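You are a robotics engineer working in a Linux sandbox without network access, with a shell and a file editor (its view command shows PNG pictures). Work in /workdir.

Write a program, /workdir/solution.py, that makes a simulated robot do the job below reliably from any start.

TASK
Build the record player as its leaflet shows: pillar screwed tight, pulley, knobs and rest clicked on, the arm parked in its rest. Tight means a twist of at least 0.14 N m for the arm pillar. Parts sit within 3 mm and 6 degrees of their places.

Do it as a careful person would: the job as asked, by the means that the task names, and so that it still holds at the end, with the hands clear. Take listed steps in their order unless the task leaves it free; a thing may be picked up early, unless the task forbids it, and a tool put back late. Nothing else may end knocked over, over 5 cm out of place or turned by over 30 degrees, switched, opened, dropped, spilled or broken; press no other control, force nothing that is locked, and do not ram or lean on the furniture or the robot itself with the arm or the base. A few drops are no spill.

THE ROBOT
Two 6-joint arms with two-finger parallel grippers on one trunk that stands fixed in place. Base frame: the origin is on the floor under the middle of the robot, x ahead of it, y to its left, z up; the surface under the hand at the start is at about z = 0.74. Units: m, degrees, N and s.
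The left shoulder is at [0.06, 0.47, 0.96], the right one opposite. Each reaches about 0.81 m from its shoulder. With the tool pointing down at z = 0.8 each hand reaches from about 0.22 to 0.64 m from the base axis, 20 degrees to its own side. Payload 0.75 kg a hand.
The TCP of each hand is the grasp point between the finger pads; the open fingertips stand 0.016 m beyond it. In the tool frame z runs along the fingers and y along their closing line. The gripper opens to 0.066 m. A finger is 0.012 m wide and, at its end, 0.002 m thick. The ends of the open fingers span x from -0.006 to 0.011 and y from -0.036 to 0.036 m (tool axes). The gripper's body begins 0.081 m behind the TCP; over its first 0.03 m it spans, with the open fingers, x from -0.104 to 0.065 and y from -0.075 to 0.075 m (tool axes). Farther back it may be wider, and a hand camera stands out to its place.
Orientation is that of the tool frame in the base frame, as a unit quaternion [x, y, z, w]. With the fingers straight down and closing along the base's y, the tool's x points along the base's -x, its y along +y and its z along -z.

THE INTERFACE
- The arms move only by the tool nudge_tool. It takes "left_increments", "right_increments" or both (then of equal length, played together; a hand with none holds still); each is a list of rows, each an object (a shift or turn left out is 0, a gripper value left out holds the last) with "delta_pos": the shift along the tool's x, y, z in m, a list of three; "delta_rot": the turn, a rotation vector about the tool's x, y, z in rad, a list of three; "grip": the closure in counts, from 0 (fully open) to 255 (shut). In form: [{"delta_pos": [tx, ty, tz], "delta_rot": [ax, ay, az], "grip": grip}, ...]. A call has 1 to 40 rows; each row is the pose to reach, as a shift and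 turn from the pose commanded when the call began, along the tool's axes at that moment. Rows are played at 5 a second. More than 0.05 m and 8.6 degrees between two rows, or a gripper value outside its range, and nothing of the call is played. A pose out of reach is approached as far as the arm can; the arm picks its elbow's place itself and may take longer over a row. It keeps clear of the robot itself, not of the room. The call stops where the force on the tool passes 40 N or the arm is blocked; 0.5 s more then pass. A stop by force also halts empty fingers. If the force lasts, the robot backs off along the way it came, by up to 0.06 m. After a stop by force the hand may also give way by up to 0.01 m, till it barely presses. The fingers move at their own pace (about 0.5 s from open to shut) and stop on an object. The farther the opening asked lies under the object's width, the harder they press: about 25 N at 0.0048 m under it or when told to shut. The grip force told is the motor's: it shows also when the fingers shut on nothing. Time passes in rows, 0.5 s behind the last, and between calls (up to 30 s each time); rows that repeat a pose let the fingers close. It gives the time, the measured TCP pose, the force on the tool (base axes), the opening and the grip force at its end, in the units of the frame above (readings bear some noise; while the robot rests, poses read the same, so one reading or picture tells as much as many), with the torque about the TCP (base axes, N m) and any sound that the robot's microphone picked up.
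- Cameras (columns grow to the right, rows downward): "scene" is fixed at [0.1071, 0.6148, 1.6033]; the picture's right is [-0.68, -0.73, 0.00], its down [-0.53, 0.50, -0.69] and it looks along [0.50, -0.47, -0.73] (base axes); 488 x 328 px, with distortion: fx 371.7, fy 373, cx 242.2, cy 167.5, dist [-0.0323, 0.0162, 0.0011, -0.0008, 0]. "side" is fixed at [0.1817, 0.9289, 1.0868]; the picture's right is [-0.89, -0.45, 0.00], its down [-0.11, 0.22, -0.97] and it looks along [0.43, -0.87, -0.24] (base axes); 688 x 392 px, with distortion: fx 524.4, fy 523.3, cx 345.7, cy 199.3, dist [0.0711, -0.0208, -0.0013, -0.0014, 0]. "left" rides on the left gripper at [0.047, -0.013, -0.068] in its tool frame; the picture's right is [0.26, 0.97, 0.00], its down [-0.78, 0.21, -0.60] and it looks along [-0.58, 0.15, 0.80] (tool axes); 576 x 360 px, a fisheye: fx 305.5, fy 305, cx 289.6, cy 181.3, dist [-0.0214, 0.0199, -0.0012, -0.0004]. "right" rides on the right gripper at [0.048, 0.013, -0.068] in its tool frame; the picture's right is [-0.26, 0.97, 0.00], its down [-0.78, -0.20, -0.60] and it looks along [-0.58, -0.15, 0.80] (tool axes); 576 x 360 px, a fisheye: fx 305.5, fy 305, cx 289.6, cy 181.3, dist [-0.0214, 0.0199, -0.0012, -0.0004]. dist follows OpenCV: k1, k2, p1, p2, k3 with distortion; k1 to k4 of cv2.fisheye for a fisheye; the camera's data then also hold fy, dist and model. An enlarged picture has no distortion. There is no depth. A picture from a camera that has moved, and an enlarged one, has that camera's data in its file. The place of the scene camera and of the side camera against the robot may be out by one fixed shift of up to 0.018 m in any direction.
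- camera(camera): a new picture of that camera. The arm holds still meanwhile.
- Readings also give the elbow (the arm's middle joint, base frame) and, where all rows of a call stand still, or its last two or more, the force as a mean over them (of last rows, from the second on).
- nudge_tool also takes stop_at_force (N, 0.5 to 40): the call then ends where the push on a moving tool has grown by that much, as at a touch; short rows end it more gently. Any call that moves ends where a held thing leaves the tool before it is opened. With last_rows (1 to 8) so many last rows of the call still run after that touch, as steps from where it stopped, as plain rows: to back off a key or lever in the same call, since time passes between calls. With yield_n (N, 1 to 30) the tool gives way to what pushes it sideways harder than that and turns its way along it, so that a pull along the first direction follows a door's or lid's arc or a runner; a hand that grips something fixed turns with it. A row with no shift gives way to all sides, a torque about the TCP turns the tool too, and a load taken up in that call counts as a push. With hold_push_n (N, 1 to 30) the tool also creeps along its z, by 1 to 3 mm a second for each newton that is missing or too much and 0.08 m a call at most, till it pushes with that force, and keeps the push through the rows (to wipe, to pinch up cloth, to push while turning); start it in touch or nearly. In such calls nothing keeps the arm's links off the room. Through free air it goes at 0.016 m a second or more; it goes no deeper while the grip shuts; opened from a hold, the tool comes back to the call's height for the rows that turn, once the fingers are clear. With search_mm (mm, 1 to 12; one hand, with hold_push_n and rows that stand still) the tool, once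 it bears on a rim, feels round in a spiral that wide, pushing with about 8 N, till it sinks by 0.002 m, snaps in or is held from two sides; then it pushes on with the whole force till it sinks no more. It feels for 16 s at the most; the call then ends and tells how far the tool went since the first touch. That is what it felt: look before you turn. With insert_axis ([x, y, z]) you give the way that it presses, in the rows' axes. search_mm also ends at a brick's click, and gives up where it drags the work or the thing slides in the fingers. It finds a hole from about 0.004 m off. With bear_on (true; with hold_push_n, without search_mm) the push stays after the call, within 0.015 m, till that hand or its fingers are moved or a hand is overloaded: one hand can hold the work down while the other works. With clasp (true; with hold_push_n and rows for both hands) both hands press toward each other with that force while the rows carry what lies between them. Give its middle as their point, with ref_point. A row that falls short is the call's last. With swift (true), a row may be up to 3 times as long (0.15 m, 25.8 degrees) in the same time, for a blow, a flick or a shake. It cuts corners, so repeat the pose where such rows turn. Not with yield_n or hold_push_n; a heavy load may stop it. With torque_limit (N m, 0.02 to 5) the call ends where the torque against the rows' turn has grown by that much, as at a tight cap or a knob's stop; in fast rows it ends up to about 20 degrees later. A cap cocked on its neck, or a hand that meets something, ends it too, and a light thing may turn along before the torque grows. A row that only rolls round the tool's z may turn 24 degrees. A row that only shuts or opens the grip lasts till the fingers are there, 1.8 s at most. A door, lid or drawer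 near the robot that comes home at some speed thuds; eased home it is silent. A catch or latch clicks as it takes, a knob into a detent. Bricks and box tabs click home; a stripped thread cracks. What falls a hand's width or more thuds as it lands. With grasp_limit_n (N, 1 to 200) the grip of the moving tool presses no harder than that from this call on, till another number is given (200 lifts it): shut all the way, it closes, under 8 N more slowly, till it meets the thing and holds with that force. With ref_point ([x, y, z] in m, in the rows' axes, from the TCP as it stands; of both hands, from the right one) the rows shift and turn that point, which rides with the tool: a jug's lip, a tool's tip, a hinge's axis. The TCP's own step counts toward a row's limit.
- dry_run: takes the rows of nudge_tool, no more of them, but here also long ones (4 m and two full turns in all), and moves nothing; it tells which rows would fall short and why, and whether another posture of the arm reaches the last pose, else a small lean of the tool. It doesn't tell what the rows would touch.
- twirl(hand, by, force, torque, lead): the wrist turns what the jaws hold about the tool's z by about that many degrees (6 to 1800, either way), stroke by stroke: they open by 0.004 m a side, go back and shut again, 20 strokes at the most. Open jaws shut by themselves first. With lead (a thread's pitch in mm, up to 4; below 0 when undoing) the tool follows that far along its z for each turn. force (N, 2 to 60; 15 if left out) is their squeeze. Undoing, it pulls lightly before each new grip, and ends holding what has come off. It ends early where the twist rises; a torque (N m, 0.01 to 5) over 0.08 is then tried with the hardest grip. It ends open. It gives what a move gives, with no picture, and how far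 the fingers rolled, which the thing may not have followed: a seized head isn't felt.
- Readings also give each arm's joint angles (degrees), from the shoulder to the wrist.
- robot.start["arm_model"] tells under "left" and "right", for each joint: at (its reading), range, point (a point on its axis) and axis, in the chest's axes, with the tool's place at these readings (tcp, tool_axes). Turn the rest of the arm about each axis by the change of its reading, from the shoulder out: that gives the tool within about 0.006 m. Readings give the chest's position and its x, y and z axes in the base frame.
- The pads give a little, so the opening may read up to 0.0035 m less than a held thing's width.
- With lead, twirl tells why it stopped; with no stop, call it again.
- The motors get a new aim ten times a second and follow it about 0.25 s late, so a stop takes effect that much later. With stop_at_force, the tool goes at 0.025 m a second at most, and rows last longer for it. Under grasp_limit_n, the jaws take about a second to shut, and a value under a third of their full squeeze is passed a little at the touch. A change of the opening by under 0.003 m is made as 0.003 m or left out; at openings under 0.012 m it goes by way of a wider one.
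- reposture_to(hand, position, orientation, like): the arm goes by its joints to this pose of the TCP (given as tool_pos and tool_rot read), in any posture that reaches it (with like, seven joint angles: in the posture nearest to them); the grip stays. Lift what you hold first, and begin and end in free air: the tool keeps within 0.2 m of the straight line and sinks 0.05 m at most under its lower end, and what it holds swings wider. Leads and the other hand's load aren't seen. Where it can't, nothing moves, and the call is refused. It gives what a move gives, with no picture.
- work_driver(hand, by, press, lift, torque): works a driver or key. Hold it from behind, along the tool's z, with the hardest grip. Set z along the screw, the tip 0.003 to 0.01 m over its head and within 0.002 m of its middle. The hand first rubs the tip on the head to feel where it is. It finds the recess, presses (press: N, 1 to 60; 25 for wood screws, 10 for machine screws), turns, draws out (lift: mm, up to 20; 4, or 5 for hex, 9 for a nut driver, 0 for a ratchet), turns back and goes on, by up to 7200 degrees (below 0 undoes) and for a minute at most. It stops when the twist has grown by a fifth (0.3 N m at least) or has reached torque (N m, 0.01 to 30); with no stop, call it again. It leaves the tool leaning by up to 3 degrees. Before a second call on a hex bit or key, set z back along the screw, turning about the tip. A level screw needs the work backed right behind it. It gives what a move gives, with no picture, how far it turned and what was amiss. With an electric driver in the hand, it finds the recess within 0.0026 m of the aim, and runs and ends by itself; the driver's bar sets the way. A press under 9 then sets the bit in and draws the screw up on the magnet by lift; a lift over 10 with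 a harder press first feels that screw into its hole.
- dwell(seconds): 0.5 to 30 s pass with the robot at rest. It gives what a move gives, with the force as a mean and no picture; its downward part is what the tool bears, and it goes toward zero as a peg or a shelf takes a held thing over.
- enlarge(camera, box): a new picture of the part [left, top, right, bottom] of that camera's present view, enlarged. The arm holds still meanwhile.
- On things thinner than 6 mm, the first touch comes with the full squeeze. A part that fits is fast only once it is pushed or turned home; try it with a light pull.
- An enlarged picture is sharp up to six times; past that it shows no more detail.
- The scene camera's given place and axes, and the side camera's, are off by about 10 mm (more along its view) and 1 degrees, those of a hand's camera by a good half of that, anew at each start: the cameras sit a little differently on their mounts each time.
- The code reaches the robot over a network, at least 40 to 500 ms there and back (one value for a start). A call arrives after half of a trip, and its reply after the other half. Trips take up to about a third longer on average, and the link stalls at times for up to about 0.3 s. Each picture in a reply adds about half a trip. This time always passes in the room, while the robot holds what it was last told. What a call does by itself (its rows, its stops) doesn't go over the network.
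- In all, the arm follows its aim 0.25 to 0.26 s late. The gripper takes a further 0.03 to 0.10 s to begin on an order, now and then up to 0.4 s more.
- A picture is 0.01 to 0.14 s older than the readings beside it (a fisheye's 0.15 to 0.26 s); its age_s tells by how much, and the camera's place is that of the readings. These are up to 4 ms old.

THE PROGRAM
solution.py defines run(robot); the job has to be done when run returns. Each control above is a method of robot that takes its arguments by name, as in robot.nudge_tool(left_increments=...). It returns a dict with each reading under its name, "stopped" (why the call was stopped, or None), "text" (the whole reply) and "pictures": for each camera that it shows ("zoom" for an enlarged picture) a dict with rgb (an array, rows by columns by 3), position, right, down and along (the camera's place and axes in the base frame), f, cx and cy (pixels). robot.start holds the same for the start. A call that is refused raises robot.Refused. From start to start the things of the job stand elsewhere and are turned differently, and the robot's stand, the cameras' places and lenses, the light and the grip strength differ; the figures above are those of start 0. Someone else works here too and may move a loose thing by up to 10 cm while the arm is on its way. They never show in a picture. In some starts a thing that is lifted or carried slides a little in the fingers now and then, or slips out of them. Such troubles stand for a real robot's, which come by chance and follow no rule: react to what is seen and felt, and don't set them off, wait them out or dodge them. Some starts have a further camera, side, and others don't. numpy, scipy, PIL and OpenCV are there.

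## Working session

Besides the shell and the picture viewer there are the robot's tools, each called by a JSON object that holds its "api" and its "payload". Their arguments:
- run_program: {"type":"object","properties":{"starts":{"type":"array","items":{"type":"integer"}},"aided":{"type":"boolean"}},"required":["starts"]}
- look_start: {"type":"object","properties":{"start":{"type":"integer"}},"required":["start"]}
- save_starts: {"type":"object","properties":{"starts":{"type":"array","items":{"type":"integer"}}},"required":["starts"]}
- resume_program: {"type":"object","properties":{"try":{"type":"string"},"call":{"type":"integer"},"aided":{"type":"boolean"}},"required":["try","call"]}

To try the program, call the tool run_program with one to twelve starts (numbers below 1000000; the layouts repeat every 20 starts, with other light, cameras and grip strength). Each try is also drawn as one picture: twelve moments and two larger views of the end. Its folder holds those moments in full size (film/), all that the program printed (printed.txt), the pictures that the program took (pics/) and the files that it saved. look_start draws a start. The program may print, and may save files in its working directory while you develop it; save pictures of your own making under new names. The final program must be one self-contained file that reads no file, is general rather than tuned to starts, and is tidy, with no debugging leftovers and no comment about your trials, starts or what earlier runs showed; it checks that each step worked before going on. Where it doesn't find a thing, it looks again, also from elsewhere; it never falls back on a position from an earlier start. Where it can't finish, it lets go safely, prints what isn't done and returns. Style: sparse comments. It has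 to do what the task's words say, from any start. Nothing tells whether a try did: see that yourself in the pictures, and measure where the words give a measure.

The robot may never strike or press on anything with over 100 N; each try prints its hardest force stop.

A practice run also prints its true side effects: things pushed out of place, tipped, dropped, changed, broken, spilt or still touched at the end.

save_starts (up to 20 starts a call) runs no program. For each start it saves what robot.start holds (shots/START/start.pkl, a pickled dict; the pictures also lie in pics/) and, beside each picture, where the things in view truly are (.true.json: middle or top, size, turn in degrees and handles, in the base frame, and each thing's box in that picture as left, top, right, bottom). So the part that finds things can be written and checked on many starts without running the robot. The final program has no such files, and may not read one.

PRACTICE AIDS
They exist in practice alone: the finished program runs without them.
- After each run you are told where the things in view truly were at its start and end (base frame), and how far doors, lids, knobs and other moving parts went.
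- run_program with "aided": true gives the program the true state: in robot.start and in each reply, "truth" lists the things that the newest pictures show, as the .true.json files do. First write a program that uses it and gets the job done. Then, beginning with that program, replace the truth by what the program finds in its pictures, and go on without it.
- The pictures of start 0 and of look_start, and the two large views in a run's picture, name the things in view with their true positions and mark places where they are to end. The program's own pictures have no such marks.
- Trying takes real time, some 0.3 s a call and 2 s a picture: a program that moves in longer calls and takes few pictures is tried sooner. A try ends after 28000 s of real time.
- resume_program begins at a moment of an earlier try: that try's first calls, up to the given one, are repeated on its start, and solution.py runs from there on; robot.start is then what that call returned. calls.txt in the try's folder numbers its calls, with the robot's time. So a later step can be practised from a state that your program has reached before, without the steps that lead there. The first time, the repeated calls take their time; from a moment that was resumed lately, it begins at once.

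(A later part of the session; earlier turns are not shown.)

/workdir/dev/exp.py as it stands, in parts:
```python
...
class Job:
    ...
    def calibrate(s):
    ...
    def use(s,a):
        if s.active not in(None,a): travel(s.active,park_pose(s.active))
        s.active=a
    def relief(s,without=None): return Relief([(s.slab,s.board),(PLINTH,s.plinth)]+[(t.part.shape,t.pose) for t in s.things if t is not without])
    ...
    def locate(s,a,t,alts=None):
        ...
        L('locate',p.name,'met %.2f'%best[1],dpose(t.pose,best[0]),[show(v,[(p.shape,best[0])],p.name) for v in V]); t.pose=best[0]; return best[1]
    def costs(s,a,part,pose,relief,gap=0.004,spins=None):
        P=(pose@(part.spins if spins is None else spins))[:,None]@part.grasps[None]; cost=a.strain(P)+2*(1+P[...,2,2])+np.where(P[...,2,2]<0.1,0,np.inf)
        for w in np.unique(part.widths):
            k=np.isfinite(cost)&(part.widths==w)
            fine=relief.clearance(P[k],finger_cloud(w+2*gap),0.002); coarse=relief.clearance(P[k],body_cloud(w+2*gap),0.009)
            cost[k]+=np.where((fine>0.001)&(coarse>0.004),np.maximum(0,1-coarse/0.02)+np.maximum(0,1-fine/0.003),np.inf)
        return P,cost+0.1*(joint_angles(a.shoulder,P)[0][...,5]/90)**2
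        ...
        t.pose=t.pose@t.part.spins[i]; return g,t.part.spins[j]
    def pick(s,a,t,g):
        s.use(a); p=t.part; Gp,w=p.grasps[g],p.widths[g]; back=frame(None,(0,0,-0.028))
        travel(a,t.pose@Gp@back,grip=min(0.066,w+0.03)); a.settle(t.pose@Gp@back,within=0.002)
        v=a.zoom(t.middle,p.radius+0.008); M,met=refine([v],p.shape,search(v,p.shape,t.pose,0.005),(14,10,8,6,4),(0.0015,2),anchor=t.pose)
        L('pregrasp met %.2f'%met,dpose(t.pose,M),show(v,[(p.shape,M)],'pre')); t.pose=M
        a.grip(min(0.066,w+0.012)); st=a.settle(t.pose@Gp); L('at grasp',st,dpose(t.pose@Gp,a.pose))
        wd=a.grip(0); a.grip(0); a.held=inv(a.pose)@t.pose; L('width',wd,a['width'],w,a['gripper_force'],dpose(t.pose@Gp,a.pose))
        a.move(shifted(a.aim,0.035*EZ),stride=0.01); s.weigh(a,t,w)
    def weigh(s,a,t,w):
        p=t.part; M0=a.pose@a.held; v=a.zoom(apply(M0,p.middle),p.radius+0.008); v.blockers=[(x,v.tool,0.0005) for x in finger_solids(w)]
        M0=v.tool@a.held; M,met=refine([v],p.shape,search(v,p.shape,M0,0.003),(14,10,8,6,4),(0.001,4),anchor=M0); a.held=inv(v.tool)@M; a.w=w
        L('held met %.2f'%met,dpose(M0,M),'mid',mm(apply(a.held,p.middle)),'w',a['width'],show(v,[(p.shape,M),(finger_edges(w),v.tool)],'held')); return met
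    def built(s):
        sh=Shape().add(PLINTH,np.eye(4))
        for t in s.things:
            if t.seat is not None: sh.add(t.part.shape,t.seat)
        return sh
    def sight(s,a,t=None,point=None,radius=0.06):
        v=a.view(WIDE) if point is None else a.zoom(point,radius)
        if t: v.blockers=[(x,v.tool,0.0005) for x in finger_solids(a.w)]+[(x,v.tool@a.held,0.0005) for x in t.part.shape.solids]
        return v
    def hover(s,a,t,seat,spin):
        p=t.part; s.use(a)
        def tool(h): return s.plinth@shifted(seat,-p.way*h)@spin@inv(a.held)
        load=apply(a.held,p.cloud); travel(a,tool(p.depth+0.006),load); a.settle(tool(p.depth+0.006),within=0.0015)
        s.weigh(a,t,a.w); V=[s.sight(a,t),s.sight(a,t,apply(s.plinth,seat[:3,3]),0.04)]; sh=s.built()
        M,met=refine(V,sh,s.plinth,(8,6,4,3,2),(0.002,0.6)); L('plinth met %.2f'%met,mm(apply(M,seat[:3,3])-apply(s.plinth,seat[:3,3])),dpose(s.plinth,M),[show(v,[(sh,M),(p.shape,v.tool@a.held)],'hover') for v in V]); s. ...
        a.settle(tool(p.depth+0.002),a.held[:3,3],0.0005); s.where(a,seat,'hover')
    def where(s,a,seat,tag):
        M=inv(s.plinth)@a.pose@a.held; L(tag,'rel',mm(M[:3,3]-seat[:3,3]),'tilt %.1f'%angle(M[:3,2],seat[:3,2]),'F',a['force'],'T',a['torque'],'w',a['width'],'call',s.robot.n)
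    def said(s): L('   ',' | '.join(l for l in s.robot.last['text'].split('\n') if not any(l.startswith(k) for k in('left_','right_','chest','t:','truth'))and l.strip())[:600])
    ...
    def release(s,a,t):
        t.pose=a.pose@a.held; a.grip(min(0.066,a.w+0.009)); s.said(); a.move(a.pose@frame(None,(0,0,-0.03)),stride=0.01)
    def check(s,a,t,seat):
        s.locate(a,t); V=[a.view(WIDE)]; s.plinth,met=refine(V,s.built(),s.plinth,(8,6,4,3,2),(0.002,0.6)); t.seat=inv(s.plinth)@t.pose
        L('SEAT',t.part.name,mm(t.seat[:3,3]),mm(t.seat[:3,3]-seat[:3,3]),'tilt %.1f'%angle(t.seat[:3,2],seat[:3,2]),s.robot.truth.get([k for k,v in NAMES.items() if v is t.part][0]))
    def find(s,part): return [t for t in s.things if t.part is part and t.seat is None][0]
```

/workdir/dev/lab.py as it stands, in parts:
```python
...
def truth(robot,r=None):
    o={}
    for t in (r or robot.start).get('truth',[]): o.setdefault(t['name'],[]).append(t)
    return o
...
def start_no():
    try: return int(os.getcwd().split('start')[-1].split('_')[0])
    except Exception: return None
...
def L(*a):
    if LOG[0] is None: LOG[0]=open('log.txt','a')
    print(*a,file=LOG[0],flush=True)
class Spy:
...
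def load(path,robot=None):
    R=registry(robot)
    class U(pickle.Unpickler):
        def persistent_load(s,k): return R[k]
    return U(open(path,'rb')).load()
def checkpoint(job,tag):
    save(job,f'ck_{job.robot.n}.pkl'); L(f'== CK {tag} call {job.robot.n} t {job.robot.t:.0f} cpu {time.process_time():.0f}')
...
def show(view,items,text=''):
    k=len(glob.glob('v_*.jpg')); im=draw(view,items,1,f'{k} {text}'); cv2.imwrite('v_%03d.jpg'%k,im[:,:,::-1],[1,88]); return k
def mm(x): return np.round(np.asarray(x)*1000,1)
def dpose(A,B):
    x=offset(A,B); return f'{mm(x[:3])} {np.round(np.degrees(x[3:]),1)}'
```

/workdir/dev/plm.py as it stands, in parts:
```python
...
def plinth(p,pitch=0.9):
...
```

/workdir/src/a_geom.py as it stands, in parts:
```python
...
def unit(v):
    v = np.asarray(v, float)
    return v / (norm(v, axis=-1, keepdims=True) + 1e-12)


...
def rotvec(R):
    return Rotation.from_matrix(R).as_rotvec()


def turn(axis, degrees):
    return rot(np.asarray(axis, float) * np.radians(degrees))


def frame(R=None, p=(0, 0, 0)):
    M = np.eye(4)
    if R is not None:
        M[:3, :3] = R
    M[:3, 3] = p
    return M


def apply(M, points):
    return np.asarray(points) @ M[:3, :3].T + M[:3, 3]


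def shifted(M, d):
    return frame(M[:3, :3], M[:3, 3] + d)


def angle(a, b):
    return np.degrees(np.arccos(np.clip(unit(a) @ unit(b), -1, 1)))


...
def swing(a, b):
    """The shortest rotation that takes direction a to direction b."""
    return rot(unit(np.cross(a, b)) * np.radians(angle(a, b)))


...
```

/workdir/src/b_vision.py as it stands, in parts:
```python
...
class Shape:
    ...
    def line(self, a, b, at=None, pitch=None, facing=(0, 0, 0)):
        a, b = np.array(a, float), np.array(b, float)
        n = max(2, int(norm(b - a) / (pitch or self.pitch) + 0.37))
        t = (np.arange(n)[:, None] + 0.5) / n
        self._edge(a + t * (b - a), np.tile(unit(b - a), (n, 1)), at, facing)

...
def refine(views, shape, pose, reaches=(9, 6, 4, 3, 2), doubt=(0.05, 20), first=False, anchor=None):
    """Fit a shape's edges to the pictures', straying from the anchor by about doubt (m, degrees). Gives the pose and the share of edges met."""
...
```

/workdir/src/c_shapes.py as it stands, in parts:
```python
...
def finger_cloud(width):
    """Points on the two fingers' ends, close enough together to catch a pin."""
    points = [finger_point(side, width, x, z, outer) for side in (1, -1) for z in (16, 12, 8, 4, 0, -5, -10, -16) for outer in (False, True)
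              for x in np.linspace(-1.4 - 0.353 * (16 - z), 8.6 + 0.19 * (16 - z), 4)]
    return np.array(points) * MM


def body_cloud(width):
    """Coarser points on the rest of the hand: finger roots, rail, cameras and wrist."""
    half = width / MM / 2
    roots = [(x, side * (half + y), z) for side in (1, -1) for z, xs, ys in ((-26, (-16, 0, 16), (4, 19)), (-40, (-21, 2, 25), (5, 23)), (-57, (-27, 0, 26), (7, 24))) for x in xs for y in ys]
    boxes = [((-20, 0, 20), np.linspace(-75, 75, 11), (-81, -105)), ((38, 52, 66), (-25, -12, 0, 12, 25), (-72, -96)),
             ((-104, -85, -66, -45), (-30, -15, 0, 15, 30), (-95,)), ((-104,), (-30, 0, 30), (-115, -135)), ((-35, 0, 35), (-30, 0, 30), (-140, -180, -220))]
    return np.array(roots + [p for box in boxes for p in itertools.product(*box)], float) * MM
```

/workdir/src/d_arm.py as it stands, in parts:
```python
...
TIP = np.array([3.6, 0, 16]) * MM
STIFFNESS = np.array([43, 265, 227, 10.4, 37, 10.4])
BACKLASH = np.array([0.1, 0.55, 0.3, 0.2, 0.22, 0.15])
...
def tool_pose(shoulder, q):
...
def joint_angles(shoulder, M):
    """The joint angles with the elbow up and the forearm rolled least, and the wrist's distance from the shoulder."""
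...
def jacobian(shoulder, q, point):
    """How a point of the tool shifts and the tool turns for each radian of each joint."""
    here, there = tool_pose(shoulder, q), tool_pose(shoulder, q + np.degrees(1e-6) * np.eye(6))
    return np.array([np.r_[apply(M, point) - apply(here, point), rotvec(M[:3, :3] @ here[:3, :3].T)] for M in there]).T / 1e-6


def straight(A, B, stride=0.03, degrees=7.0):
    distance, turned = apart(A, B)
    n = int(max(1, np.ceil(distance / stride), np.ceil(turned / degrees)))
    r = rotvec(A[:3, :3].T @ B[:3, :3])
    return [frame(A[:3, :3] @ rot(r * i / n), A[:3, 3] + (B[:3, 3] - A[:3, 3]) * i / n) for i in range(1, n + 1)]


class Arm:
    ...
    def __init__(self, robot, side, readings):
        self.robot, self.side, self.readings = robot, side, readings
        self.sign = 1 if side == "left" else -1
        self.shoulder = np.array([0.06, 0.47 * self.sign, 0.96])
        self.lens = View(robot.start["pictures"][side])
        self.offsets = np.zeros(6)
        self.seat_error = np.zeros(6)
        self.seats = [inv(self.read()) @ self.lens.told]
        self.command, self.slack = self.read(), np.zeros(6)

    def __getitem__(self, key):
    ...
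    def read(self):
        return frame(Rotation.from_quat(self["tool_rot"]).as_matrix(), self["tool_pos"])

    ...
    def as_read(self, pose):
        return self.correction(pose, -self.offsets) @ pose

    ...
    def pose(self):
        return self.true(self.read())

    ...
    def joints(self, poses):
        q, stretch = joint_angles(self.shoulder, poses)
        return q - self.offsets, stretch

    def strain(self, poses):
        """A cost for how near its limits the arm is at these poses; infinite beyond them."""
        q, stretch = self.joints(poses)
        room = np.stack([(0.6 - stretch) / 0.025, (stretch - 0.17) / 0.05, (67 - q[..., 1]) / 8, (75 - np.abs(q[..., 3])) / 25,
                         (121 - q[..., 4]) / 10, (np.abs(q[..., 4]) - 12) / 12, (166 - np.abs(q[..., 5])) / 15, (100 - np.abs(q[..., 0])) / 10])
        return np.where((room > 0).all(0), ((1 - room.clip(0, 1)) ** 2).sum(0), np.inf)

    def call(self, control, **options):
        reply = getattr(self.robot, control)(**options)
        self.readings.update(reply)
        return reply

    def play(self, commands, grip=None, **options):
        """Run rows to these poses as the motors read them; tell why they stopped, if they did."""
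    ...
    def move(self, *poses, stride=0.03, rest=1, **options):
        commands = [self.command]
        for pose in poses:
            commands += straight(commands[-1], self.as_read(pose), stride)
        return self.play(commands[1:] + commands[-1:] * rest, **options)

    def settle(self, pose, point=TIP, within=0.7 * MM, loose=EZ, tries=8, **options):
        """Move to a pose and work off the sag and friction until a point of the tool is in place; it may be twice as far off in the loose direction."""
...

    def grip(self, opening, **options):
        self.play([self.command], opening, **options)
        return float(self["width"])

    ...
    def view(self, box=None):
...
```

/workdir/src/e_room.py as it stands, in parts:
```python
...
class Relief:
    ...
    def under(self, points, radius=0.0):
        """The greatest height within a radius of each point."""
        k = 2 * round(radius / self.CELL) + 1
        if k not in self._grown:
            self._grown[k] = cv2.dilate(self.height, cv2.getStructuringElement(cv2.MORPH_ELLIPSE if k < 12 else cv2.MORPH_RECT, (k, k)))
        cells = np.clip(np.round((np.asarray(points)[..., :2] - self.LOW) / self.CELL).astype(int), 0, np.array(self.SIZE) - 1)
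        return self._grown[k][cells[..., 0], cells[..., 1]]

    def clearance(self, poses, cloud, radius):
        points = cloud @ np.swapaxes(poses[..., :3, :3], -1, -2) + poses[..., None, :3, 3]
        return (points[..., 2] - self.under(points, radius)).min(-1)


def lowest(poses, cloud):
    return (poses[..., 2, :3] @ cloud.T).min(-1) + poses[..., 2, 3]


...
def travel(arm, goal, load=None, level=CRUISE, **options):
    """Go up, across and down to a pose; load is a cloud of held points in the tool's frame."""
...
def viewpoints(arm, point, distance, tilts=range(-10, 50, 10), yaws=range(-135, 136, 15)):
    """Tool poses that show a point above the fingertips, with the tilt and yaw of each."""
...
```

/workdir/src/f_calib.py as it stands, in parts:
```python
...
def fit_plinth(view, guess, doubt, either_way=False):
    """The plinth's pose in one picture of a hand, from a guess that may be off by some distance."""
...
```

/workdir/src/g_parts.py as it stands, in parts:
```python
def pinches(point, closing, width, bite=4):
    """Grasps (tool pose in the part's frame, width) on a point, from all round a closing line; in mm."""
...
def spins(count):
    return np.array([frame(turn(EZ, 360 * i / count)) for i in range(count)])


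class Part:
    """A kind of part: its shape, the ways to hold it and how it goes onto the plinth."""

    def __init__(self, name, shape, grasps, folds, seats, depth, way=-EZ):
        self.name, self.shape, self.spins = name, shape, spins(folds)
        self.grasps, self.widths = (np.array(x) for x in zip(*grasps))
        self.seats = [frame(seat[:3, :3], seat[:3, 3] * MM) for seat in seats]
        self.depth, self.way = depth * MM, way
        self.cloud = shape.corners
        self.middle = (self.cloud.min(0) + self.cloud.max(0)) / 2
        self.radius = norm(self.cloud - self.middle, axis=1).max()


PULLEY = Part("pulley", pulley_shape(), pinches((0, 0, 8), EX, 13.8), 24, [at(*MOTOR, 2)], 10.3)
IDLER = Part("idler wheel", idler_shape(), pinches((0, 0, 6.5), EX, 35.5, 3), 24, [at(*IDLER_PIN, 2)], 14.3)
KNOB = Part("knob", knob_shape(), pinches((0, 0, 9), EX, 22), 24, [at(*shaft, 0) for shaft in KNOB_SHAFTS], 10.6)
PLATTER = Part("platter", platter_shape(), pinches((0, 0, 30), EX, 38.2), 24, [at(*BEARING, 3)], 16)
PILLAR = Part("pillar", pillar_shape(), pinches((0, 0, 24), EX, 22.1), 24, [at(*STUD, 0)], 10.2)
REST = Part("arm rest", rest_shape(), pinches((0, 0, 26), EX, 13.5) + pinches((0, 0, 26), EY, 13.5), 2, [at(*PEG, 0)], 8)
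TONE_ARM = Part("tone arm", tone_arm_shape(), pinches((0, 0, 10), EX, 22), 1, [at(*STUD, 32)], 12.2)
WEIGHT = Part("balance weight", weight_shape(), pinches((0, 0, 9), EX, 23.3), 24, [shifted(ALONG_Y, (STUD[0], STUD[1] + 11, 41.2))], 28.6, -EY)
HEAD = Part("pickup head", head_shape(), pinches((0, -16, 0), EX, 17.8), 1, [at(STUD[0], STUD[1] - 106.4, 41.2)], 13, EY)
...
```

```bash
cd /workdir; for s in 10 0 12; do sed -n '16,$p' runs/010_start$s/log.txt | cut -c1-230; done
```

```text
== CK cal call 28 t 79 cpu 9
left 0.50 25 2 [ 0.4 -0.2 -0.7] 0.5 2 [ 0.  -0.5  0.5] 0.7
left 0.49 0 2 [-0.2  0.1  0.1] 0.3 5 [ 0.2 -0.4  0. ] 0.2
left 0.64 25 4 [ 0.3 -0.3 -0.4] 0.4 5 [ 0.1 -0.2 -0.4] 0.3
left 0.48 0 4 [-0.3 -0.3 -0.3] 0.3 4 [ 0.1  0.6 -0. ] 0.3
left 0.50 0 2 [ 0.6  0.3 -0.1] 0.2 9 [-0.5  0.4 -0.5] 0.4
left 0.60 25 6 [-0.3 -0.2 -0.9] 0.2 6 [ 0.2 -0.4  0.1] 0.1
left 0.47 0 2 [ 0.   0.6 -0.6] 0.3 3 [ 0.   0.2 -0.1] 0.1
left 0.52 25 2 [0.4 0.1 0.6] 0.4 4 [-0.1  0.6 -0.4] 0.2
left 0.64 25 2 [-0.3 -0.4 -0. ] 0.5 9 [-1.2  1.3 -2.1] 0.4
left 0.53 0 6 [ 0.3  0.  -0.3] 0.2 4 [ 0.3 -0.3 -0.3] 0.3
right 0.46 0 3 [-0.1 -0.3 -0.4] 0.3 3 [ 0.1  0.1 -0.5] 0.2
right 0.40 0 9 [-1.6 -0.8 -0.6] 0.5 7 [ 0.  -0.4 -0.4] 0.3
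right 0.66 25 9 [-0.5 -0.5 -0.5] 0.3 2 [ 0.3 -0.5 -0.4] 0.1
right 0.45 0 9 [ 0.5 -0.  -0.7] 0.2 2 [-0.   0.5  0.4] 0.2
right 0.57 0 4 [ 0.2  0.1 -0.2] 0.4 9 [ 0.6  1.  -1.6] 0.3
right 0.62 25 2 [-0.5 -0.  -0.6] 0.4 9 [-0.5 -0.9 -0.6] 0.2
right 0.52 0 3 [ 0.3 -0.2 -0.5] 0.3 5 [-0.1  0.1 -0.5] 0.3
right 0.58 0 9 [ 1.5 -0.8 -0.4] 0.3 4 [ 0.3 -0.1 -0.3] 0.5
right 0.46 0 4 [ 0.3 -0.4 -0.7] 0.1 3 [ 0.7 -0.  -0.1] 0.4
right 0.56 25 5 [-0.1 -0.4 -0.1] 0.3 2 [-0.1  0.5 -0.1] 0.4
(0, 0, -3) None None [-5.1  3.4 15.4] [-0.11 -0.02  0.04] read [-0.  -0.6  0. ] true [ 0.2 -1.2  0.9] 0.86 [-0.  0. -0.]
(0, 0, -6) None None [-4.3  2.8 18.1] [-0.06 -0.04  0.  ] read [ 0.  -0.6  0. ] true [ 0.2 -1.2  0.9] 0.86 [-0.  0. -0.]
(0, 0, -12) None None [-0.4 -0.8 26.7] [0.07 0.08 0.02] read [ 0.1 -0.5  0. ] true [ 0.3 -1.2  0.9] 0.86 [-0.1  0.  -0. ]
(0, 0, -18) None None [-0.1 -0.4 34.4] [ 0.06  0.15 -0.02] read [ 0.2 -0.5 -0.1] true [ 0.3 -1.3  0.9] 0.86 [ 0.  0. -0.]
(0, 0, -24) None None [-1.2  1.3 39.2] [0.05 0.07 0.01] read [ 0.3 -0.5 -0.1] true [ 0.3 -1.2  0.9] 0.85 [-0.  0. -0.]
(4, 0, -24) stopped in row 3 (left hand): the force on the tool passed its limit at 44 N (the readings are from after the stop); the commanded pose is now the measured one None [ 0.7 -1.2 -0.4] [0.02 0.01 0.01] read [-0.5 -2.8  0.
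(0, 4, -24) None None [ -1.3 -11.   33. ] [-0.15  0.34  0.13] read [0.4 0.5 0.2] true [ 0.3 -0.6  0.9] 0.86 [-0.  0. -0.]
(-4, 0, -24) None None [ 9.5 -1.3 35.4] [ 0.01 -0.19  0.01] read [0.2 1.3 0.2] true [0.3 0.5 1.1] 0.87 [-0.2  0.  -0.1]
(0, -4, -24) stopped in row 4 (left hand): the force on the tool passed its limit at 44 N (the readings are from after the stop); the commanded pose is now the measured one None [ 1.1 -1.3  1.4] [0.04 0.06 0.03] read [0.2 0.7 0.5]
(0, 0, -24) stopped in row 12 (left hand): the force on the tool passed its limit at 41 N (the readings are from after the stop); the commanded pose is now the measured one None [-0.1 -0.4  2.5] [0.03 0.   0.05] read [0.6 0.6 0.3]
(0, 0, -12) None None [-3.3  2.  21.3] [-0.05  0.13  0.07] read [1.  0.7 0.2] true [ 1.1 -0.1  0.9] 0.87 [-0.1 -0.  -0. ]
(0, 0, 0) None None [-3.5  0.5  8.6] [-0.11  0.07  0.02] read [0.9 0.7 0.3] true [ 1.2 -0.1  1. ] 0.88 [-0.1  0.  -0. ]
== CK cal call 28 t 77 cpu 11
left 0.4352639522237817 37.84251949475872
right inf 0.3660570733657299
== CK grasp call 38 t 91 cpu 11
0 None [-11.  -17.8   1.7] [1.05, 1.13, -1.65] [ 0.22 -0.09 -0.04] 0.0166 [0.565, 0.04, 0.779] 179.0 0 [0.75, 0.809]
1 None [  0.4 -10.9   1.5] [13.85, -8.82, 0.32] [ 0.08 -0.15  0.11] 0.0166 [0.559, 0.043, 0.779] 179.0 0 [0.75, 0.809]
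2 None [ 6.5 -3.6  1.2] [14.04, -6.64, -0.07] [ 0.15 -0.19  0.15] 0.0163 [0.548, 0.046, 0.779] 178.0 0 [0.75, 0.809]
3 None [10.5  2.3  0.7] [13.41, -4.9, 0.01] [ 0.09 -0.04  0.17] 0.0163 [0.536, 0.048, 0.779] 177.0 0 [0.75, 0.809]
4 None [14.3  7.2  0.1] [13.22, -4.18, -0.02] [ 0.13 -0.12  0.14] 0.0158 [0.524, 0.049, 0.779] 176.0 0 [0.75, 0.809]
5 None [15.8  8.4  0. ] [12.44, -2.86, -0.14] [ 0.1  -0.09  0.11] 0.0156 [0.51, 0.046, 0.78] 174.0 1 [0.746, 0.813]
6 None [16.4  9.2 -1.4] [10.73, -1.25, 0.09] [ 0.04 -0.09  0.13] 0.0156 [0.494, 0.043, 0.778] 174.0 1 [0.746, 0.81]
7 None [13.8  6.5 -1.6] [9.66, -1.5, 0.2] [ 0.01 -0.05  0.07] 0.0156 [0.474, 0.036, 0.778] 173.0 1 [0.745, 0.81]
8 None [13.5  5.3 -1.6] [9.3, -0.95, -0.04] [0.03 0.   0.  ] 0.0156 [0.456, 0.032, 0.777] 171.0 1 [0.744, 0.81]
9 stopped in row 4 (left hand): the held thing left the tool; the commanded pose is now the measured one [-15.1 -18.6  -1.3] None [0.08 0.04 0.04] 0.0 [0.449, 0.028, 0.777] 168.0 2 [0.744, 0.811]
10 None [-13.9 -18.7  -0.1] [2.24, -3.89, -1.85] [0.   0.02 0.02] 0.0 [0.449, 0.028, 0.777] 168.0 2 [0.744, 0.811]
11 None [-13.8 -17.3   1.3] [1.97, -3.3, -2.15] [-0.06  0.01  0.  ] 0.0 [0.449, 0.028, 0.777] 168.0 2 [0.744, 0.811]
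12 None [-14.1 -17.4   1.8] [1.85, -3.21, -2.31] [-0.03  0.01  0.  ] 0.0 [0.449, 0.028, 0.777] 168.0 2 [0.744, 0.811]
13 None [-15.2 -16.7   2.5] [1.54, -3.31, -2.08] [-0.09  0.04 -0.04] 0.0 [0.449, 0.028, 0.777] 168.0 2 [0.744, 0.811]
[{'name': 'player plinth', 'centre': [0.449, 0.028, 0.777], 'size': [0.25, 0.19, 0.059], 'yaw': 168.0, 'tilt': 2, 'foot_top_z': [0.744, 0.811]}]
== CK cal call 28 t 78 cpu 9
left inf 1.574231942291783
right 0.2415817260890707 28.452891235820882
== CK grasp call 36 t 94 cpu 10
0 None [-1.9  3.  -0.2] [-5.05, -8.47, -3.24] [-0.19 -0.08  0.05] 0.0166 [0.671, -0.127, 0.777] -5.0 2 [0.744, 0.81]
1 None [ 8.8 -2.6 -0.4] [14.77, 4.34, -0.51] [-0.16 -0.01  0.1 ] 0.0166 [0.664, -0.125, 0.777] -5.0 1 [0.745, 0.81]
2 None [11.3 -6.2  0.2] [14.48, 3.16, -0.64] [-0.11  0.01  0.06] 0.0166 [0.649, -0.122, 0.778] -4.0 1 [0.746, 0.81]
3 None [14.7 -9.3  0.3] [14.42, 2.29, -0.59] [-0.14 -0.05  0.04] 0.0166 [0.636, -0.118, 0.778] -4.0 1 [0.746, 0.81]
4 stopped in row 8 (right hand): the held thing left the tool; the commanded pose is now the measured one [ 2.4  1.7 -0.8] [4.77, -3.16, 2.43] [ 0.1  -0.05  0.05] 0.0 [0.624, -0.111, 0.778] -4.0 1 [0.746, 0.81]
5 None [-11.5  21.6  -0.6] [3.84, 2.68, -1.75] [-0.09 -0.03 -0.03] 0.0 [0.624, -0.111, 0.778] -4.0 1 [0.746, 0.81]
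6 None [-9.4 17.5 -0.3] [3.57, 4.06, -1.96] [-0.08  0.06 -0.04] 0.0 [0.624, -0.111, 0.778] -4.0 1 [0.746, 0.81]
7 None [-9.6 18.3 -0.2] [3.11, 4.1, -1.73] [-0.06  0.11 -0.03] 0.0 [0.624, -0.111, 0.778] -4.0 1 [0.746, 0.81]
8 None [-9.7 17.   0.3] [3.08, 4.09, -1.68] [-0.05  0.04 -0.07] 0.0 [0.624, -0.111, 0.778] -4.0 1 [0.746, 0.81]
9 None [-9.5 16.7  0.5] [2.83, 4.01, -1.62] [ 0.01  0.03 -0.02] 0.0 [0.624, -0.111, 0.778] -4.0 1 [0.746, 0.81]
10 None [-9.5 16.5  0.1] [2.7, 4.05, -1.73] [ 0.02  0.04 -0.01] 0.0 [0.624, -0.111, 0.778] -4.0 1 [0.746, 0.81]
11 None [-9.6 16.4 -0. ] [2.46, 4.12, -2.2] [0.1  0.   0.04] 0.0 [0.624, -0.111, 0.778] -4.0 1 [0.746, 0.81]
12 None [-9.2 15.3  0.4] [2.47, 4.06, -2.05] [0.08 0.02 0.03] 0.0 [0.624, -0.111, 0.778] -4.0 1 [0.746, 0.81]
13 None [-10.   15.1   1. ] [1.93, 3.98, -1.7] [-0.04  0.02 -0.05] 0.0 [0.624, -0.111, 0.778] -4.0 1 [0.746, 0.81]
14 None [-9.3 15.1  0.4] [1.72, 3.89, -2.0] [0.1  0.01 0.04] 0.0 [0.624, -0.111, 0.778] -4.0 1 [0.746, 0.81]
15 None [-10.2  13.8   0.3] [1.7, 3.46, -1.62] [0.07 0.02 0.02] 0.0 [0.624, -0.111, 0.778] -4.0 1 [0.746, 0.81]
[{'name': 'player plinth', 'centre': [0.624, -0.111, 0.778], 'size': [0.25, 0.19, 0.059], 'yaw': -4.0, 'tilt': 1, 'foot_top_z': [0.746, 0.81]}]
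```

```bash
cd /workdir; cat > dev/s8.py <<'EOF'
exec(open('/workdir/dev/exp.py').read())
np.set_printoptions(precision=2)
for st,tags in ((10,('press',)),(0,('drag',)),(12,('drag',)),(10,('settle',))):
    R=[r for r in pickle.load(open(f'runs/010_start{st}/rec.pkl','rb')) if r[0] in tags]; X=[];Y=[]
    for tag,side,C,M,F,T,sl,mf,ja in R:
        sh=np.array([0.06,0.47*(1 if side=='left' else -1),0.96]); q=joint_angles(sh,M)[0]; qc=joint_angles(sh,C)[0]
        X.append(np.radians(q-qc)); Y.append(jacobian(sh,q,np.zeros(3)).T@np.r_[F,T])
    X=np.array(X);Y=np.array(Y)
    if tags==('press',):
        for x,y in zip(X,Y): print(np.degrees(x),y)
    elif tags==('drag',):
        for x,y in list(zip(X,Y))[-22:-10]: print(np.degrees(x),y)
    else:
        dX=np.diff(X,axis=0); dY=np.diff(Y,axis=0); k=np.abs(dX).max(1)<0.025
        print('K',(dY[k]*dY[k]).sum(0)/(dX[k]*dY[k]).sum(0),(dY[k]*dX[k]).sum(0)/(dX[k]*dX[k]).sum(0),'tau sd',Y.std(0),'max',np.percentile(np.abs(Y),95,axis=0))
    print()
EOF
python3 dev/s8.py; ls runs/004_start6/pics | wc -l; python3 - <<'EOF'
import glob,cv2,numpy as np
ims=[]
for i in (6,12,17,3):
    f=glob.glob(f'/workdir/shots/{i}/pics/*side.png'); print(i,f)
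EOF
```

```text
[-0.54 -1.41 -0.91 -0.74  0.3   0.11] [-0.68 -7.69 -2.68 -0.22  1.1  -0.04]
[-0.54 -1.61 -1.41 -0.55  0.65  0.11] [-0.63 -9.31 -3.71 -0.11  0.94 -0.  ]
[-0.46 -2.44 -1.6  -0.41  0.49  0.26] [ -0.45 -14.7   -7.54   0.03   0.06  -0.02]
[-0.41 -3.19 -1.89 -0.16  0.44  0.34] [ -0.21 -18.9   -9.66   0.13   0.11   0.03]
[-0.24 -3.91 -2.27 -0.26  0.48  0.54] [  0.03 -21.31 -10.49   0.22   0.45  -0.01]
[0. 0. 0. 0. 0. 0.] [-0.17  0.04 -0.27 -0.06 -0.25 -0.01]
[-2.75 -4.28 -2.06 -1.85 -0.77 -0.24] [ -4.62 -19.19 -11.36  -1.59  -1.34  -0.12]
[ 2.51 -4.34 -1.88  1.51 -0.66  0.16] [  3.26 -20.8  -12.39   1.29  -1.62  -0.01]
[0. 0. 0. 0. 0. 0.] [-0.04 -0.96 -0.83 -0.05 -0.27 -0.03]
[0. 0. 0. 0. 0. 0.] [-0.14 -1.39 -0.75 -0.05 -0.02 -0.05]
[-0.29 -2.81 -0.91 -0.45 -0.13 -0.16] [ -0.46 -11.14  -4.87  -0.19   0.78  -0.07]
[-0.5  -1.19 -0.53 -0.57  0.17 -0.2 ] [-1.17 -4.36 -1.64 -0.47  0.51 -0.02]
[ 0.31 -0.04  0.48 -0.57 -0.53  0.43] [-0.26 -0.06 -1.16 -0.12 -0.62 -0.01]

[-0.02  1.68 -1.05 -0.25  1.15  0.14] [-0.09  0.84  0.55 -0.02  0.15  0.03]
[-0.03  1.66 -1.05 -0.42  0.78  0.24] [ 0.36  0.25 -0.83  0.06 -0.74 -0.  ]
[-0.01  1.6  -0.95 -0.19  0.7   0.1 ] [ 0.04 -0.66 -1.25  0.12 -0.82  0.01]
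[-0.02  1.57 -0.9  -0.18  0.67  0.09] [-0.16 -1.53 -2.03  0.2  -1.19  0.05]
[ 0.46  1.23 -0.55  0.8   1.13  0.82] [0.93 0.13 0.17 0.39 0.17 0.17]
[ 1.53  1.98 -1.65  0.42  0.58  0.41] [ 1.81 -2.61 -4.44  0.53 -2.63  0.  ]
[ 2.29  2.04 -1.83  0.47  0.94  0.29] [ 3.06 -2.32 -4.07  0.76 -2.15  0.02]
[ 2.9   1.79 -1.27  0.51  0.67  0.12] [ 3.86 -2.44 -4.19  0.72 -1.93 -0.07]
[ 3.5   1.69 -1.02  0.17  0.58  0.25] [ 3.51 -1.63 -3.44  0.71 -1.48 -0.  ]
[ 3.67  1.61 -0.75  0.63  0.26  0.11] [ 3.95 -0.76 -2.62  0.68 -0.94 -0.  ]
[ 3.77  1.71 -0.8   0.54  0.55 -0.01] [ 4.49 -1.2  -2.4   0.68 -0.55 -0.05]
[ 3.44  1.69 -0.84  0.46  0.87 -0.03] [ 4.59 -1.13 -2.31  0.67 -0.37 -0.03]

[ 0.06  1.33 -0.62  0.16 -0.06 -0.01] [ 0.13 -0.68 -1.84 -0.12 -1.52 -0.04]
[ 0.03  1.38 -0.75  0.3   0.09 -0.14] [-0.29 -1.82 -2.74 -0.33 -1.85 -0.06]
[-2.02  1.02 -0.09  0.42  1.06 -1.04] [-3.35  3.25  3.47 -0.61  2.1  -0.14]
[-2.88  1.77 -1.15 -0.18  0.22 -1.45] [-3.35 -0.98 -3.01 -1.14 -1.91 -0.17]
[-3.22  1.58 -0.84 -0.55  0.08 -0.99] [-3.6  -1.49 -3.34 -1.17 -1.81 -0.11]
[-3.7   1.7  -1.19 -0.26  0.33 -1.17] [-4.26 -1.29 -3.49 -1.36 -1.79 -0.11]
[0. 0. 0. 0. 0. 0.] [-0.13  0.29  1.05  0.11  0.62  0.  ]
[ 0.01  1.41 -0.56 -0.06  0.11  0.16] [ 0.53  0.6  -0.93 -0.05 -0.83 -0.02]
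[-0.38  1.3  -0.44 -0.05  0.17  0.18] [ 0.76  0.83 -0.6   0.1  -0.67  0.  ]
[-0.26  1.36 -0.5  -0.35  0.02  0.35] [ 0.45  0.37 -1.12 -0.   -0.85  0.01]
[-0.28  1.22 -0.3  -0.56 -0.02  0.56] [ 0.49  0.13 -1.12 -0.01 -0.77  0.04]
[-0.27  1.19 -0.23 -0.89 -0.17  0.91] [-0.02 -0.08 -1.34 -0.15 -0.82  0.03]

K [-8136.     209.75   679.52  -740.63   223.36    31.63] [-3.97 41.49 26.7  -0.82 28.81  1.21] tau sd [0.27 0.57 0.62 0.09 0.39 0.02] max [0.54 0.98 1.1  0.17 0.86 0.04]

86
6 ['/workdir/shots/6/pics/000_side.png']
12 ['/workdir/shots/12/pics/000_side.png']
17 ['/workdir/shots/17/pics/000_side.png']
3 ['/workdir/shots/3/pics/000_side.png']
```

```bash
cd /workdir; python3 - <<'EOF'
s=open('src/d_arm.py').read()
s=s.replace("STIFFNESS = np.array([43, 265, 227, 10.4, 37, 10.4])","STIFFNESS = np.array([75, 310, 300, 48, 80, 20])")
s=s.replace('''        self.command, self.slack = self.read(), np.zeros(6)
''','''        self.command, self.slack, self.sag = self.read(), np.zeros(6), np.zeros(6)
        self.heard = ""
''')
s=s.replace('''        self.readings.update(reply)
        return reply''','''        self.readings.update(reply)
        self.heard += " ".join(line for line in reply["text"].splitlines() if line.startswith("heard"))
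        return reply''')
s=s.replace('''    def grip(self, opening''','''    def tare(self):
        """Note how far the joints hang from their command in free air."""
        self.sag = joint_angles(self.shoulder, self.command)[0] - joint_angles(self.shoulder, self.read())[0] - self.slack

    def bearing(self, pose, way, force, point):
        """The command under which the tool, on its way through a pose, bears on something with a force at a point."""
        q = joint_angles(self.shoulder, self.as_read(pose))[0]
        J = jacobian(self.shoulder, q, point)
        motion = np.degrees(np.linalg.solve(J, np.r_[way * 3 * MM, 0, 0, 0]))
        return tool_pose(self.shoulder, q + self.sag + 0.8 * BACKLASH * np.tanh(motion / 0.1) + np.degrees(J[:3].T @ force / STIFFNESS))

    def bear(self, pose, way, force, point=TIP, stir=0.0, **options):
        """Push along a way from a pose; with stir, feel round in circles of that width meanwhile."""
        commands = straight(self.command, self.bearing(pose, way, way * force, point), 0.005, 3)
        across = swing(EZ, way if way[2] > 0 else -way)
        for t in np.arange(1, 19) if stir else ():
            d = across @ (np.cos(t), np.sin(t), 0)
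            size = min(t / 9, (18 - t) / 4, 1)
            commands.append(self.bearing(shifted(pose, d * size * stir), way + d * size, way * force + d * size * force * 0.4, point))
        return self.play(commands + commands[-1:], **options)

    def grip(self, opening''')
open('src/d_arm.py','w').write(s)

s=open('src/g_parts.py').read()
s=s.replace("def __init__(self, name, shape, grasps, folds, seats, depth, way=-EZ):","def __init__(self, name, shape, grasps, folds, seats, depth, way=-EZ, lays=(np.eye(3),)):")
s=s.replace('''        self.radius =''','''        self.lays = [frame(R, -R @ self.middle * (1, 1, 0) - (self.cloud @ R[2]).min() * EZ) for R in lays]
        self.radius =''')
open('src/g_parts.py','w').write(s)

s=open('dev/exp.py').read()
a=s.index("    def costs("); b=s.index("    def pick(")
s=s[:a]+'''    def costs(s,a,part,poses,relief,gap=0.004):
        P=(poses[:,None]@part.spins)[:,:,None]@part.grasps; cost=np.full(P.shape[:3],np.inf); k=(P[...,2,2]<-0.2)&(np.abs(P[...,2,1])<0.75)
        cost[k]=a.strain(P[k])+2*(1+P[k][:,2,2])+0.1*(a.joints(P[k])[0][:,5]/90)**2
        for w in np.unique(part.widths):
            k=np.isfinite(cost)&(part.widths==w)
            fine=relief.clearance(P[k],finger_cloud(w+2*gap),0.002); coarse=relief.clearance(P[k],body_cloud(w+2*gap),0.009)
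            cost[k]+=np.where((fine>0.001)&(coarse>0.004),np.maximum(0,1-coarse/0.02)+np.maximum(0,1-fine/0.003),np.inf)
        return cost.min(1),cost.argmin(1)
    def spots(s,part,relief):
        pts=np.array([(x,y,0) for x in np.arange(0.25,0.55,0.02) for y in np.arange(-0.4,0.41,0.02)]); r=part.radius+0.03
        pts[:,2]=relief.under(pts); ring=pts[:,None]+r*np.array([turn(EZ,a)@EX for a in range(0,360,30)])
        ok=(np.abs(relief.under(ring)-pts[:,2:]).max(1)<0.001)&(relief.under(pts,r)<pts[:,2]+0.001)&(pts[:,2]<s.board[2,3]+0.001); pts=pts[ok]
        return [pts[norm(pts[:,:2]-w,axis=1).argmin()] for w in((0.3,0),(0.36,0.25),(0.36,-0.25),(0.3,-0.4),(0.3,0.4))]
    def plan(s,t,goal):
        p=t.part; relief=s.relief(t); t0=time.process_time()
        stages=[frame(turn(EZ,yaw),x)@lay for x in s.spots(p,relief) for lay in p.lays for yaw in (range(0,360//len(p.spins),15) if abs(lay[2,2])>0.9 else range(0,360,15))]
        poses=np.array([t.pose,goal]+stages); arms=list(s.arms.values()); C,S=(np.stack(x,1) for x in zip(*[s.costs(a,p,poses,relief) for a in arms]))
        lean=np.array([angle(g[:3,2],goal[:3,:3].T@-s.plinth[:3,2]) for g in p.grasps]); C[1]+=(lean/20)**2+np.where((lean>3)&(p is PILLAR),np.inf,0)
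        V=np.full(len(poses),np.inf); V[1]=0
        for _ in range(2):
            best=(C+V[:,None,None]).min(0); V[2:]=np.minimum(V[2:],(C[2:]+best).min((1,2))+1.5)
        total=C[0]+(C+V[:,None,None]); total[0]=np.inf; k,i,g=np.unravel_index(total.argmin(),total.shape); a=arms[i]
        assert np.isfinite(total.min())
        t.pose=t.pose@p.spins[S[0,i,g]]; dest=poses[k]@p.spins[S[k,i,g]]
        L('plan',p.name,a.side,'goal' if k==1 else 'stage %s'%dest[:3,3],'cost %.2f %.2f %.2f'%(C[0,i,g],C[k,i,g],V[k]),'tilt %.0f %.0f'%(angle((t.pose@p.grasps[g])[:3,2],-EZ),angle((dest@p.grasps[g])[:3,2],-EZ)),a.joints(t.pose@p.grasps[g])[0].round(),a.joints(dest@p.grasps[g])[0].round(),'%.1fs'%(time.process_time()-t0))
        return a,g,dest,k==1
    def near(s,x): return min(s.arms.values(),key=lambda a:norm(a.shoulder-x))
    def fetch(s,t,seat,alts=None):
        while True:
            s.locate(s.near(t.middle),t,alts); alts=None; a,g,dest,final=s.plan(t,s.plinth@seat)
            if a is not s.active: s.locate(a,t); a,g,dest,final=s.plan(t,s.plinth@seat)
            s.pick(a,t,g)
            if final: return a,inv(s.plinth)@dest
            s.lay(a,t,dest)
    def lay(s,a,t,dest):
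        load=apply(a.held,t.part.cloud); P=dest@inv(a.held); travel(a,shifted(P,0.015*EZ),load); a.settle(shifted(P,0.006*EZ),within=0.0015); a.tare()
        for i in range(6):
            z=a.pose[2,3]; a.bear(shifted(P,(z-P[2,3]-0.003)*EZ),-EZ,1); L('  lay',mm(a.pose[2,3]-P[2,3]),a['force'])
            if z-a.pose[2,3]<0.001: break
        s.release(a,t)
    def drag(s,goal):
        part=Part('plinth',PLINTH,sum([pinches((*BEARING,9),turn(EZ,h)@EX,16.4) for h in range(0,180,10)],[]),1,[np.eye(4)],0)
        for it in range(12):
            d=np.r_[goal-s.plinth[:2,3],0]; best=None
            if norm(d)<0.012: return
            d=unit(d)*min(norm(d),0.07)
            for a in s.arms.values():
                P=s.plinth@part.grasps; Q=P.copy(); Q[:,:3,3]+=d; cost=a.strain(P)+a.strain(Q)+2*(1+P[:,2,2])+1-(P[:,:3,1]@unit(d))**2+0.3*(a is not s.active)+np.where(P[:,2,2]<-0.7,0,np.inf)+np.where(s.relief().clearance(P,finger_cloud(0.026),0.002)>0.001,0,np.inf)
                g=cost.argmin()
                if best is None or cost[g]<best[0]: best=(cost[g],a,P[g])
            c,a,P=best; s.use(a); L('drag',a.side,'%.2f tilt %.0f along %.0f'%(c,angle(P[:3,2],-EZ),angle(P[:3,1],d)))
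            travel(a,P@frame(None,(0,0,-0.03)),grip=0.028); a.settle(P,within=0.001); a.tare(); a.grip(0); a.grip(0); P=a.pose; held=inv(P)@s.plinth; way=unit(d)
            for i in range(14):
                gone=(a.pose[:3,3]-P[:3,3])@way
                if gone>norm(d)-0.004 or a['width']<0.0155: break
                st=a.bear(shifted(a.pose,way*0.01),unit(way+0.3*EZ),min(6+i,10)); t=s.robot.truth.get('player plinth')[0]; L('  ',i,st,mm(a.pose[:3,3]-P[:3,3]),a['force'],a['width'])
                if st: break
            a.bear(a.pose,np.zeros(3),0); s.plinth=a.pose@held; a.grip(0.028); a.move(a.pose@frame(None,(0,0,-0.04))); s.replinth(a)
    def replinth(s,a):
        P,tilt,yaw=viewpoints(a,s.plinth[:3,3],0.28); cost=a.strain(P)*3+(yaw/60)**2+((tilt-15)/20)**2+np.where(lowest(P,OPEN)>0.85,0,np.inf)
        travel(a,P[cost.argmin()],grip=0.066); v=a.view(WIDE); M,met=fit_plinth(v,s.plinth,0.04); t=s.robot.truth.get('player plinth')[0]
        L('replinth %.2f'%met,dpose(s.plinth,M),t['centre'],t['yaw'],t['tilt'],t['foot_top_z'],'tilt %.1f'%angle(M[:3,2],EZ),show(v,[(PLINTH,M)])); s.plinth=M
'''+s[b:]
a=s.index("    def hover("); b=s.index("    def where(")
s=s[:a]+'''    def hover(s,a,t,seat):
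        p=t.part; s.use(a)
        def tool(h): return s.plinth@shifted(seat,-p.way*h)@inv(a.held)
        load=apply(a.held,p.cloud); travel(a,shifted(tool(p.depth+0.006),0.035*EZ),load)
        s.weigh(a,t,a.w); V=[s.sight(a,t),s.sight(a,t,apply(s.plinth,seat[:3,3]),0.04)]; sh=s.built()
        M,met=refine(V,sh,s.plinth,(12,8,6,4,3,2),(0.002,0.6)); L('plinth met %.2f'%met,mm(apply(M,seat[:3,3])-apply(s.plinth,seat[:3,3])),dpose(s.plinth,M),[show(v,[(sh,M),(p.shape,v.tool@a.held)],'hover') for v in V]); s.plinth=M
        a.move(tool(p.depth+0.008),stride=0.008)
    def insert(s,a,t,seat,forces=(5,5,8,12,16)):
        p=t.part; way=s.plinth[:3,:3]@p.way; home=s.plinth@seat@inv(a.held); point=a.held[:3,3]; a.heard=''
        def left(): return (apply(home,point)-apply(a.pose,point))@way
        a.settle(shifted(home,-way*(p.depth+0.0025)),point,0.0005,way); a.tare(); s.where(a,seat,'hover')
        a.bear(shifted(home,-way*(p.depth-0.004)),way,0,point); s.where(a,seat,'  in')
        if left()>p.depth-0.003: a.bear(shifted(home,-way*(left()-0.002)),way,3,point,stir=0.0015); s.where(a,seat,'  stir')
        for f in forces:
            for k in range(5):
                l=left(); a.bear(shifted(a.pose,way*min(0.003,max(l,0))),way,f,point); s.where(a,seat,'  push %d %s'%(f,a.heard))
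                if l-left()<0.0015: break
            if 'snap' in a.heard or left()<0.0005: break
        a.bear(a.pose,0*way,0,point)
'''+s[b:]
s=s.replace("'tilt %.1f'%angle(M[:3,2],seat[:3,2]),'F',a['force'],'T',a['torque'],","np.degrees(rotvec(M[:3,:3]@seat[:3,:3].T)).round(1),'F',a['force'],")
s=s.replace("    def find(s,part)",'''    def alts(s,t):
        M=t.pose; c=t.middle; p=t.part
        if p is REST: Rs=[turn(EZ,h)@M[:3,:3]@turn(EZ,r) for h in(0,90,180,270) for r in(0,90)]
        elif p is WEIGHT: Rs=[turn(EZ,h)@M[:3,:3] for h in(0,90)]
        elif p in(HEAD,TONE_ARM): Rs=[turn(EZ,h)@M[:3,:3] for h in(0,180)]
        else: return None
        return [frame(R,c-R@p.middle) for R in Rs]
    def find(s,part)''')
open('dev/exp.py','w').write(s)
EOF
cat > solution.py <<'EOF'
exec(open('/workdir/dev/exp.py').read())
def run(robot):
    robot=Spy(robot); j=Job(robot); j.calibrate(); checkpoint(j,'cal')
    n=start_no()
    j.drag(np.array({10:(0.44,-0.02),30:(0.44,-0.02),0:(0.345,0.0),12:(0.55,-0.08)}[n])); checkpoint(j,'dragged')
    if n==12: return
    if n in(30,0):
        for part,k in((PULLEY,0),(IDLER,0),(KNOB,0),(KNOB,1),(PLATTER,0)):
            t=j.find(part); a,seat=j.fetch(t,part.seats[k]); j.hover(a,t,seat); checkpoint(j,'hover')
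            j.insert(a,t,seat); j.release(a,t); j.check(a,t,seat); checkpoint(j,'done')
        return
    t=j.find(PILLAR); a,seat=j.fetch(t,PILLAR.seats[0]); j.hover(a,t,seat); checkpoint(j,'hover'); j.insert(a,t,seat,(4,)); checkpoint(j,'on stud')
    for i in range(3):
        r=a.call('twirl',hand=a.side,by=720,lead=1.5,torque=0.2); j.said(); a.command=a.read(); j.where(a,seat,'twirled')
    j.release(a,t); j.check(a,t,seat); checkpoint(j,'done')
    for part in(REST,TONE_ARM,WEIGHT,HEAD):
        t=j.find(part); a,seat=j.fetch(t,part.seats[0],j.alts(t)); j.hover(a,t,seat); checkpoint(j,'hover')
        j.insert(a,t,seat); j.release(a,t); j.check(a,t,seat); checkpoint(j,'done')
EOF
```

```text
(no output)
```

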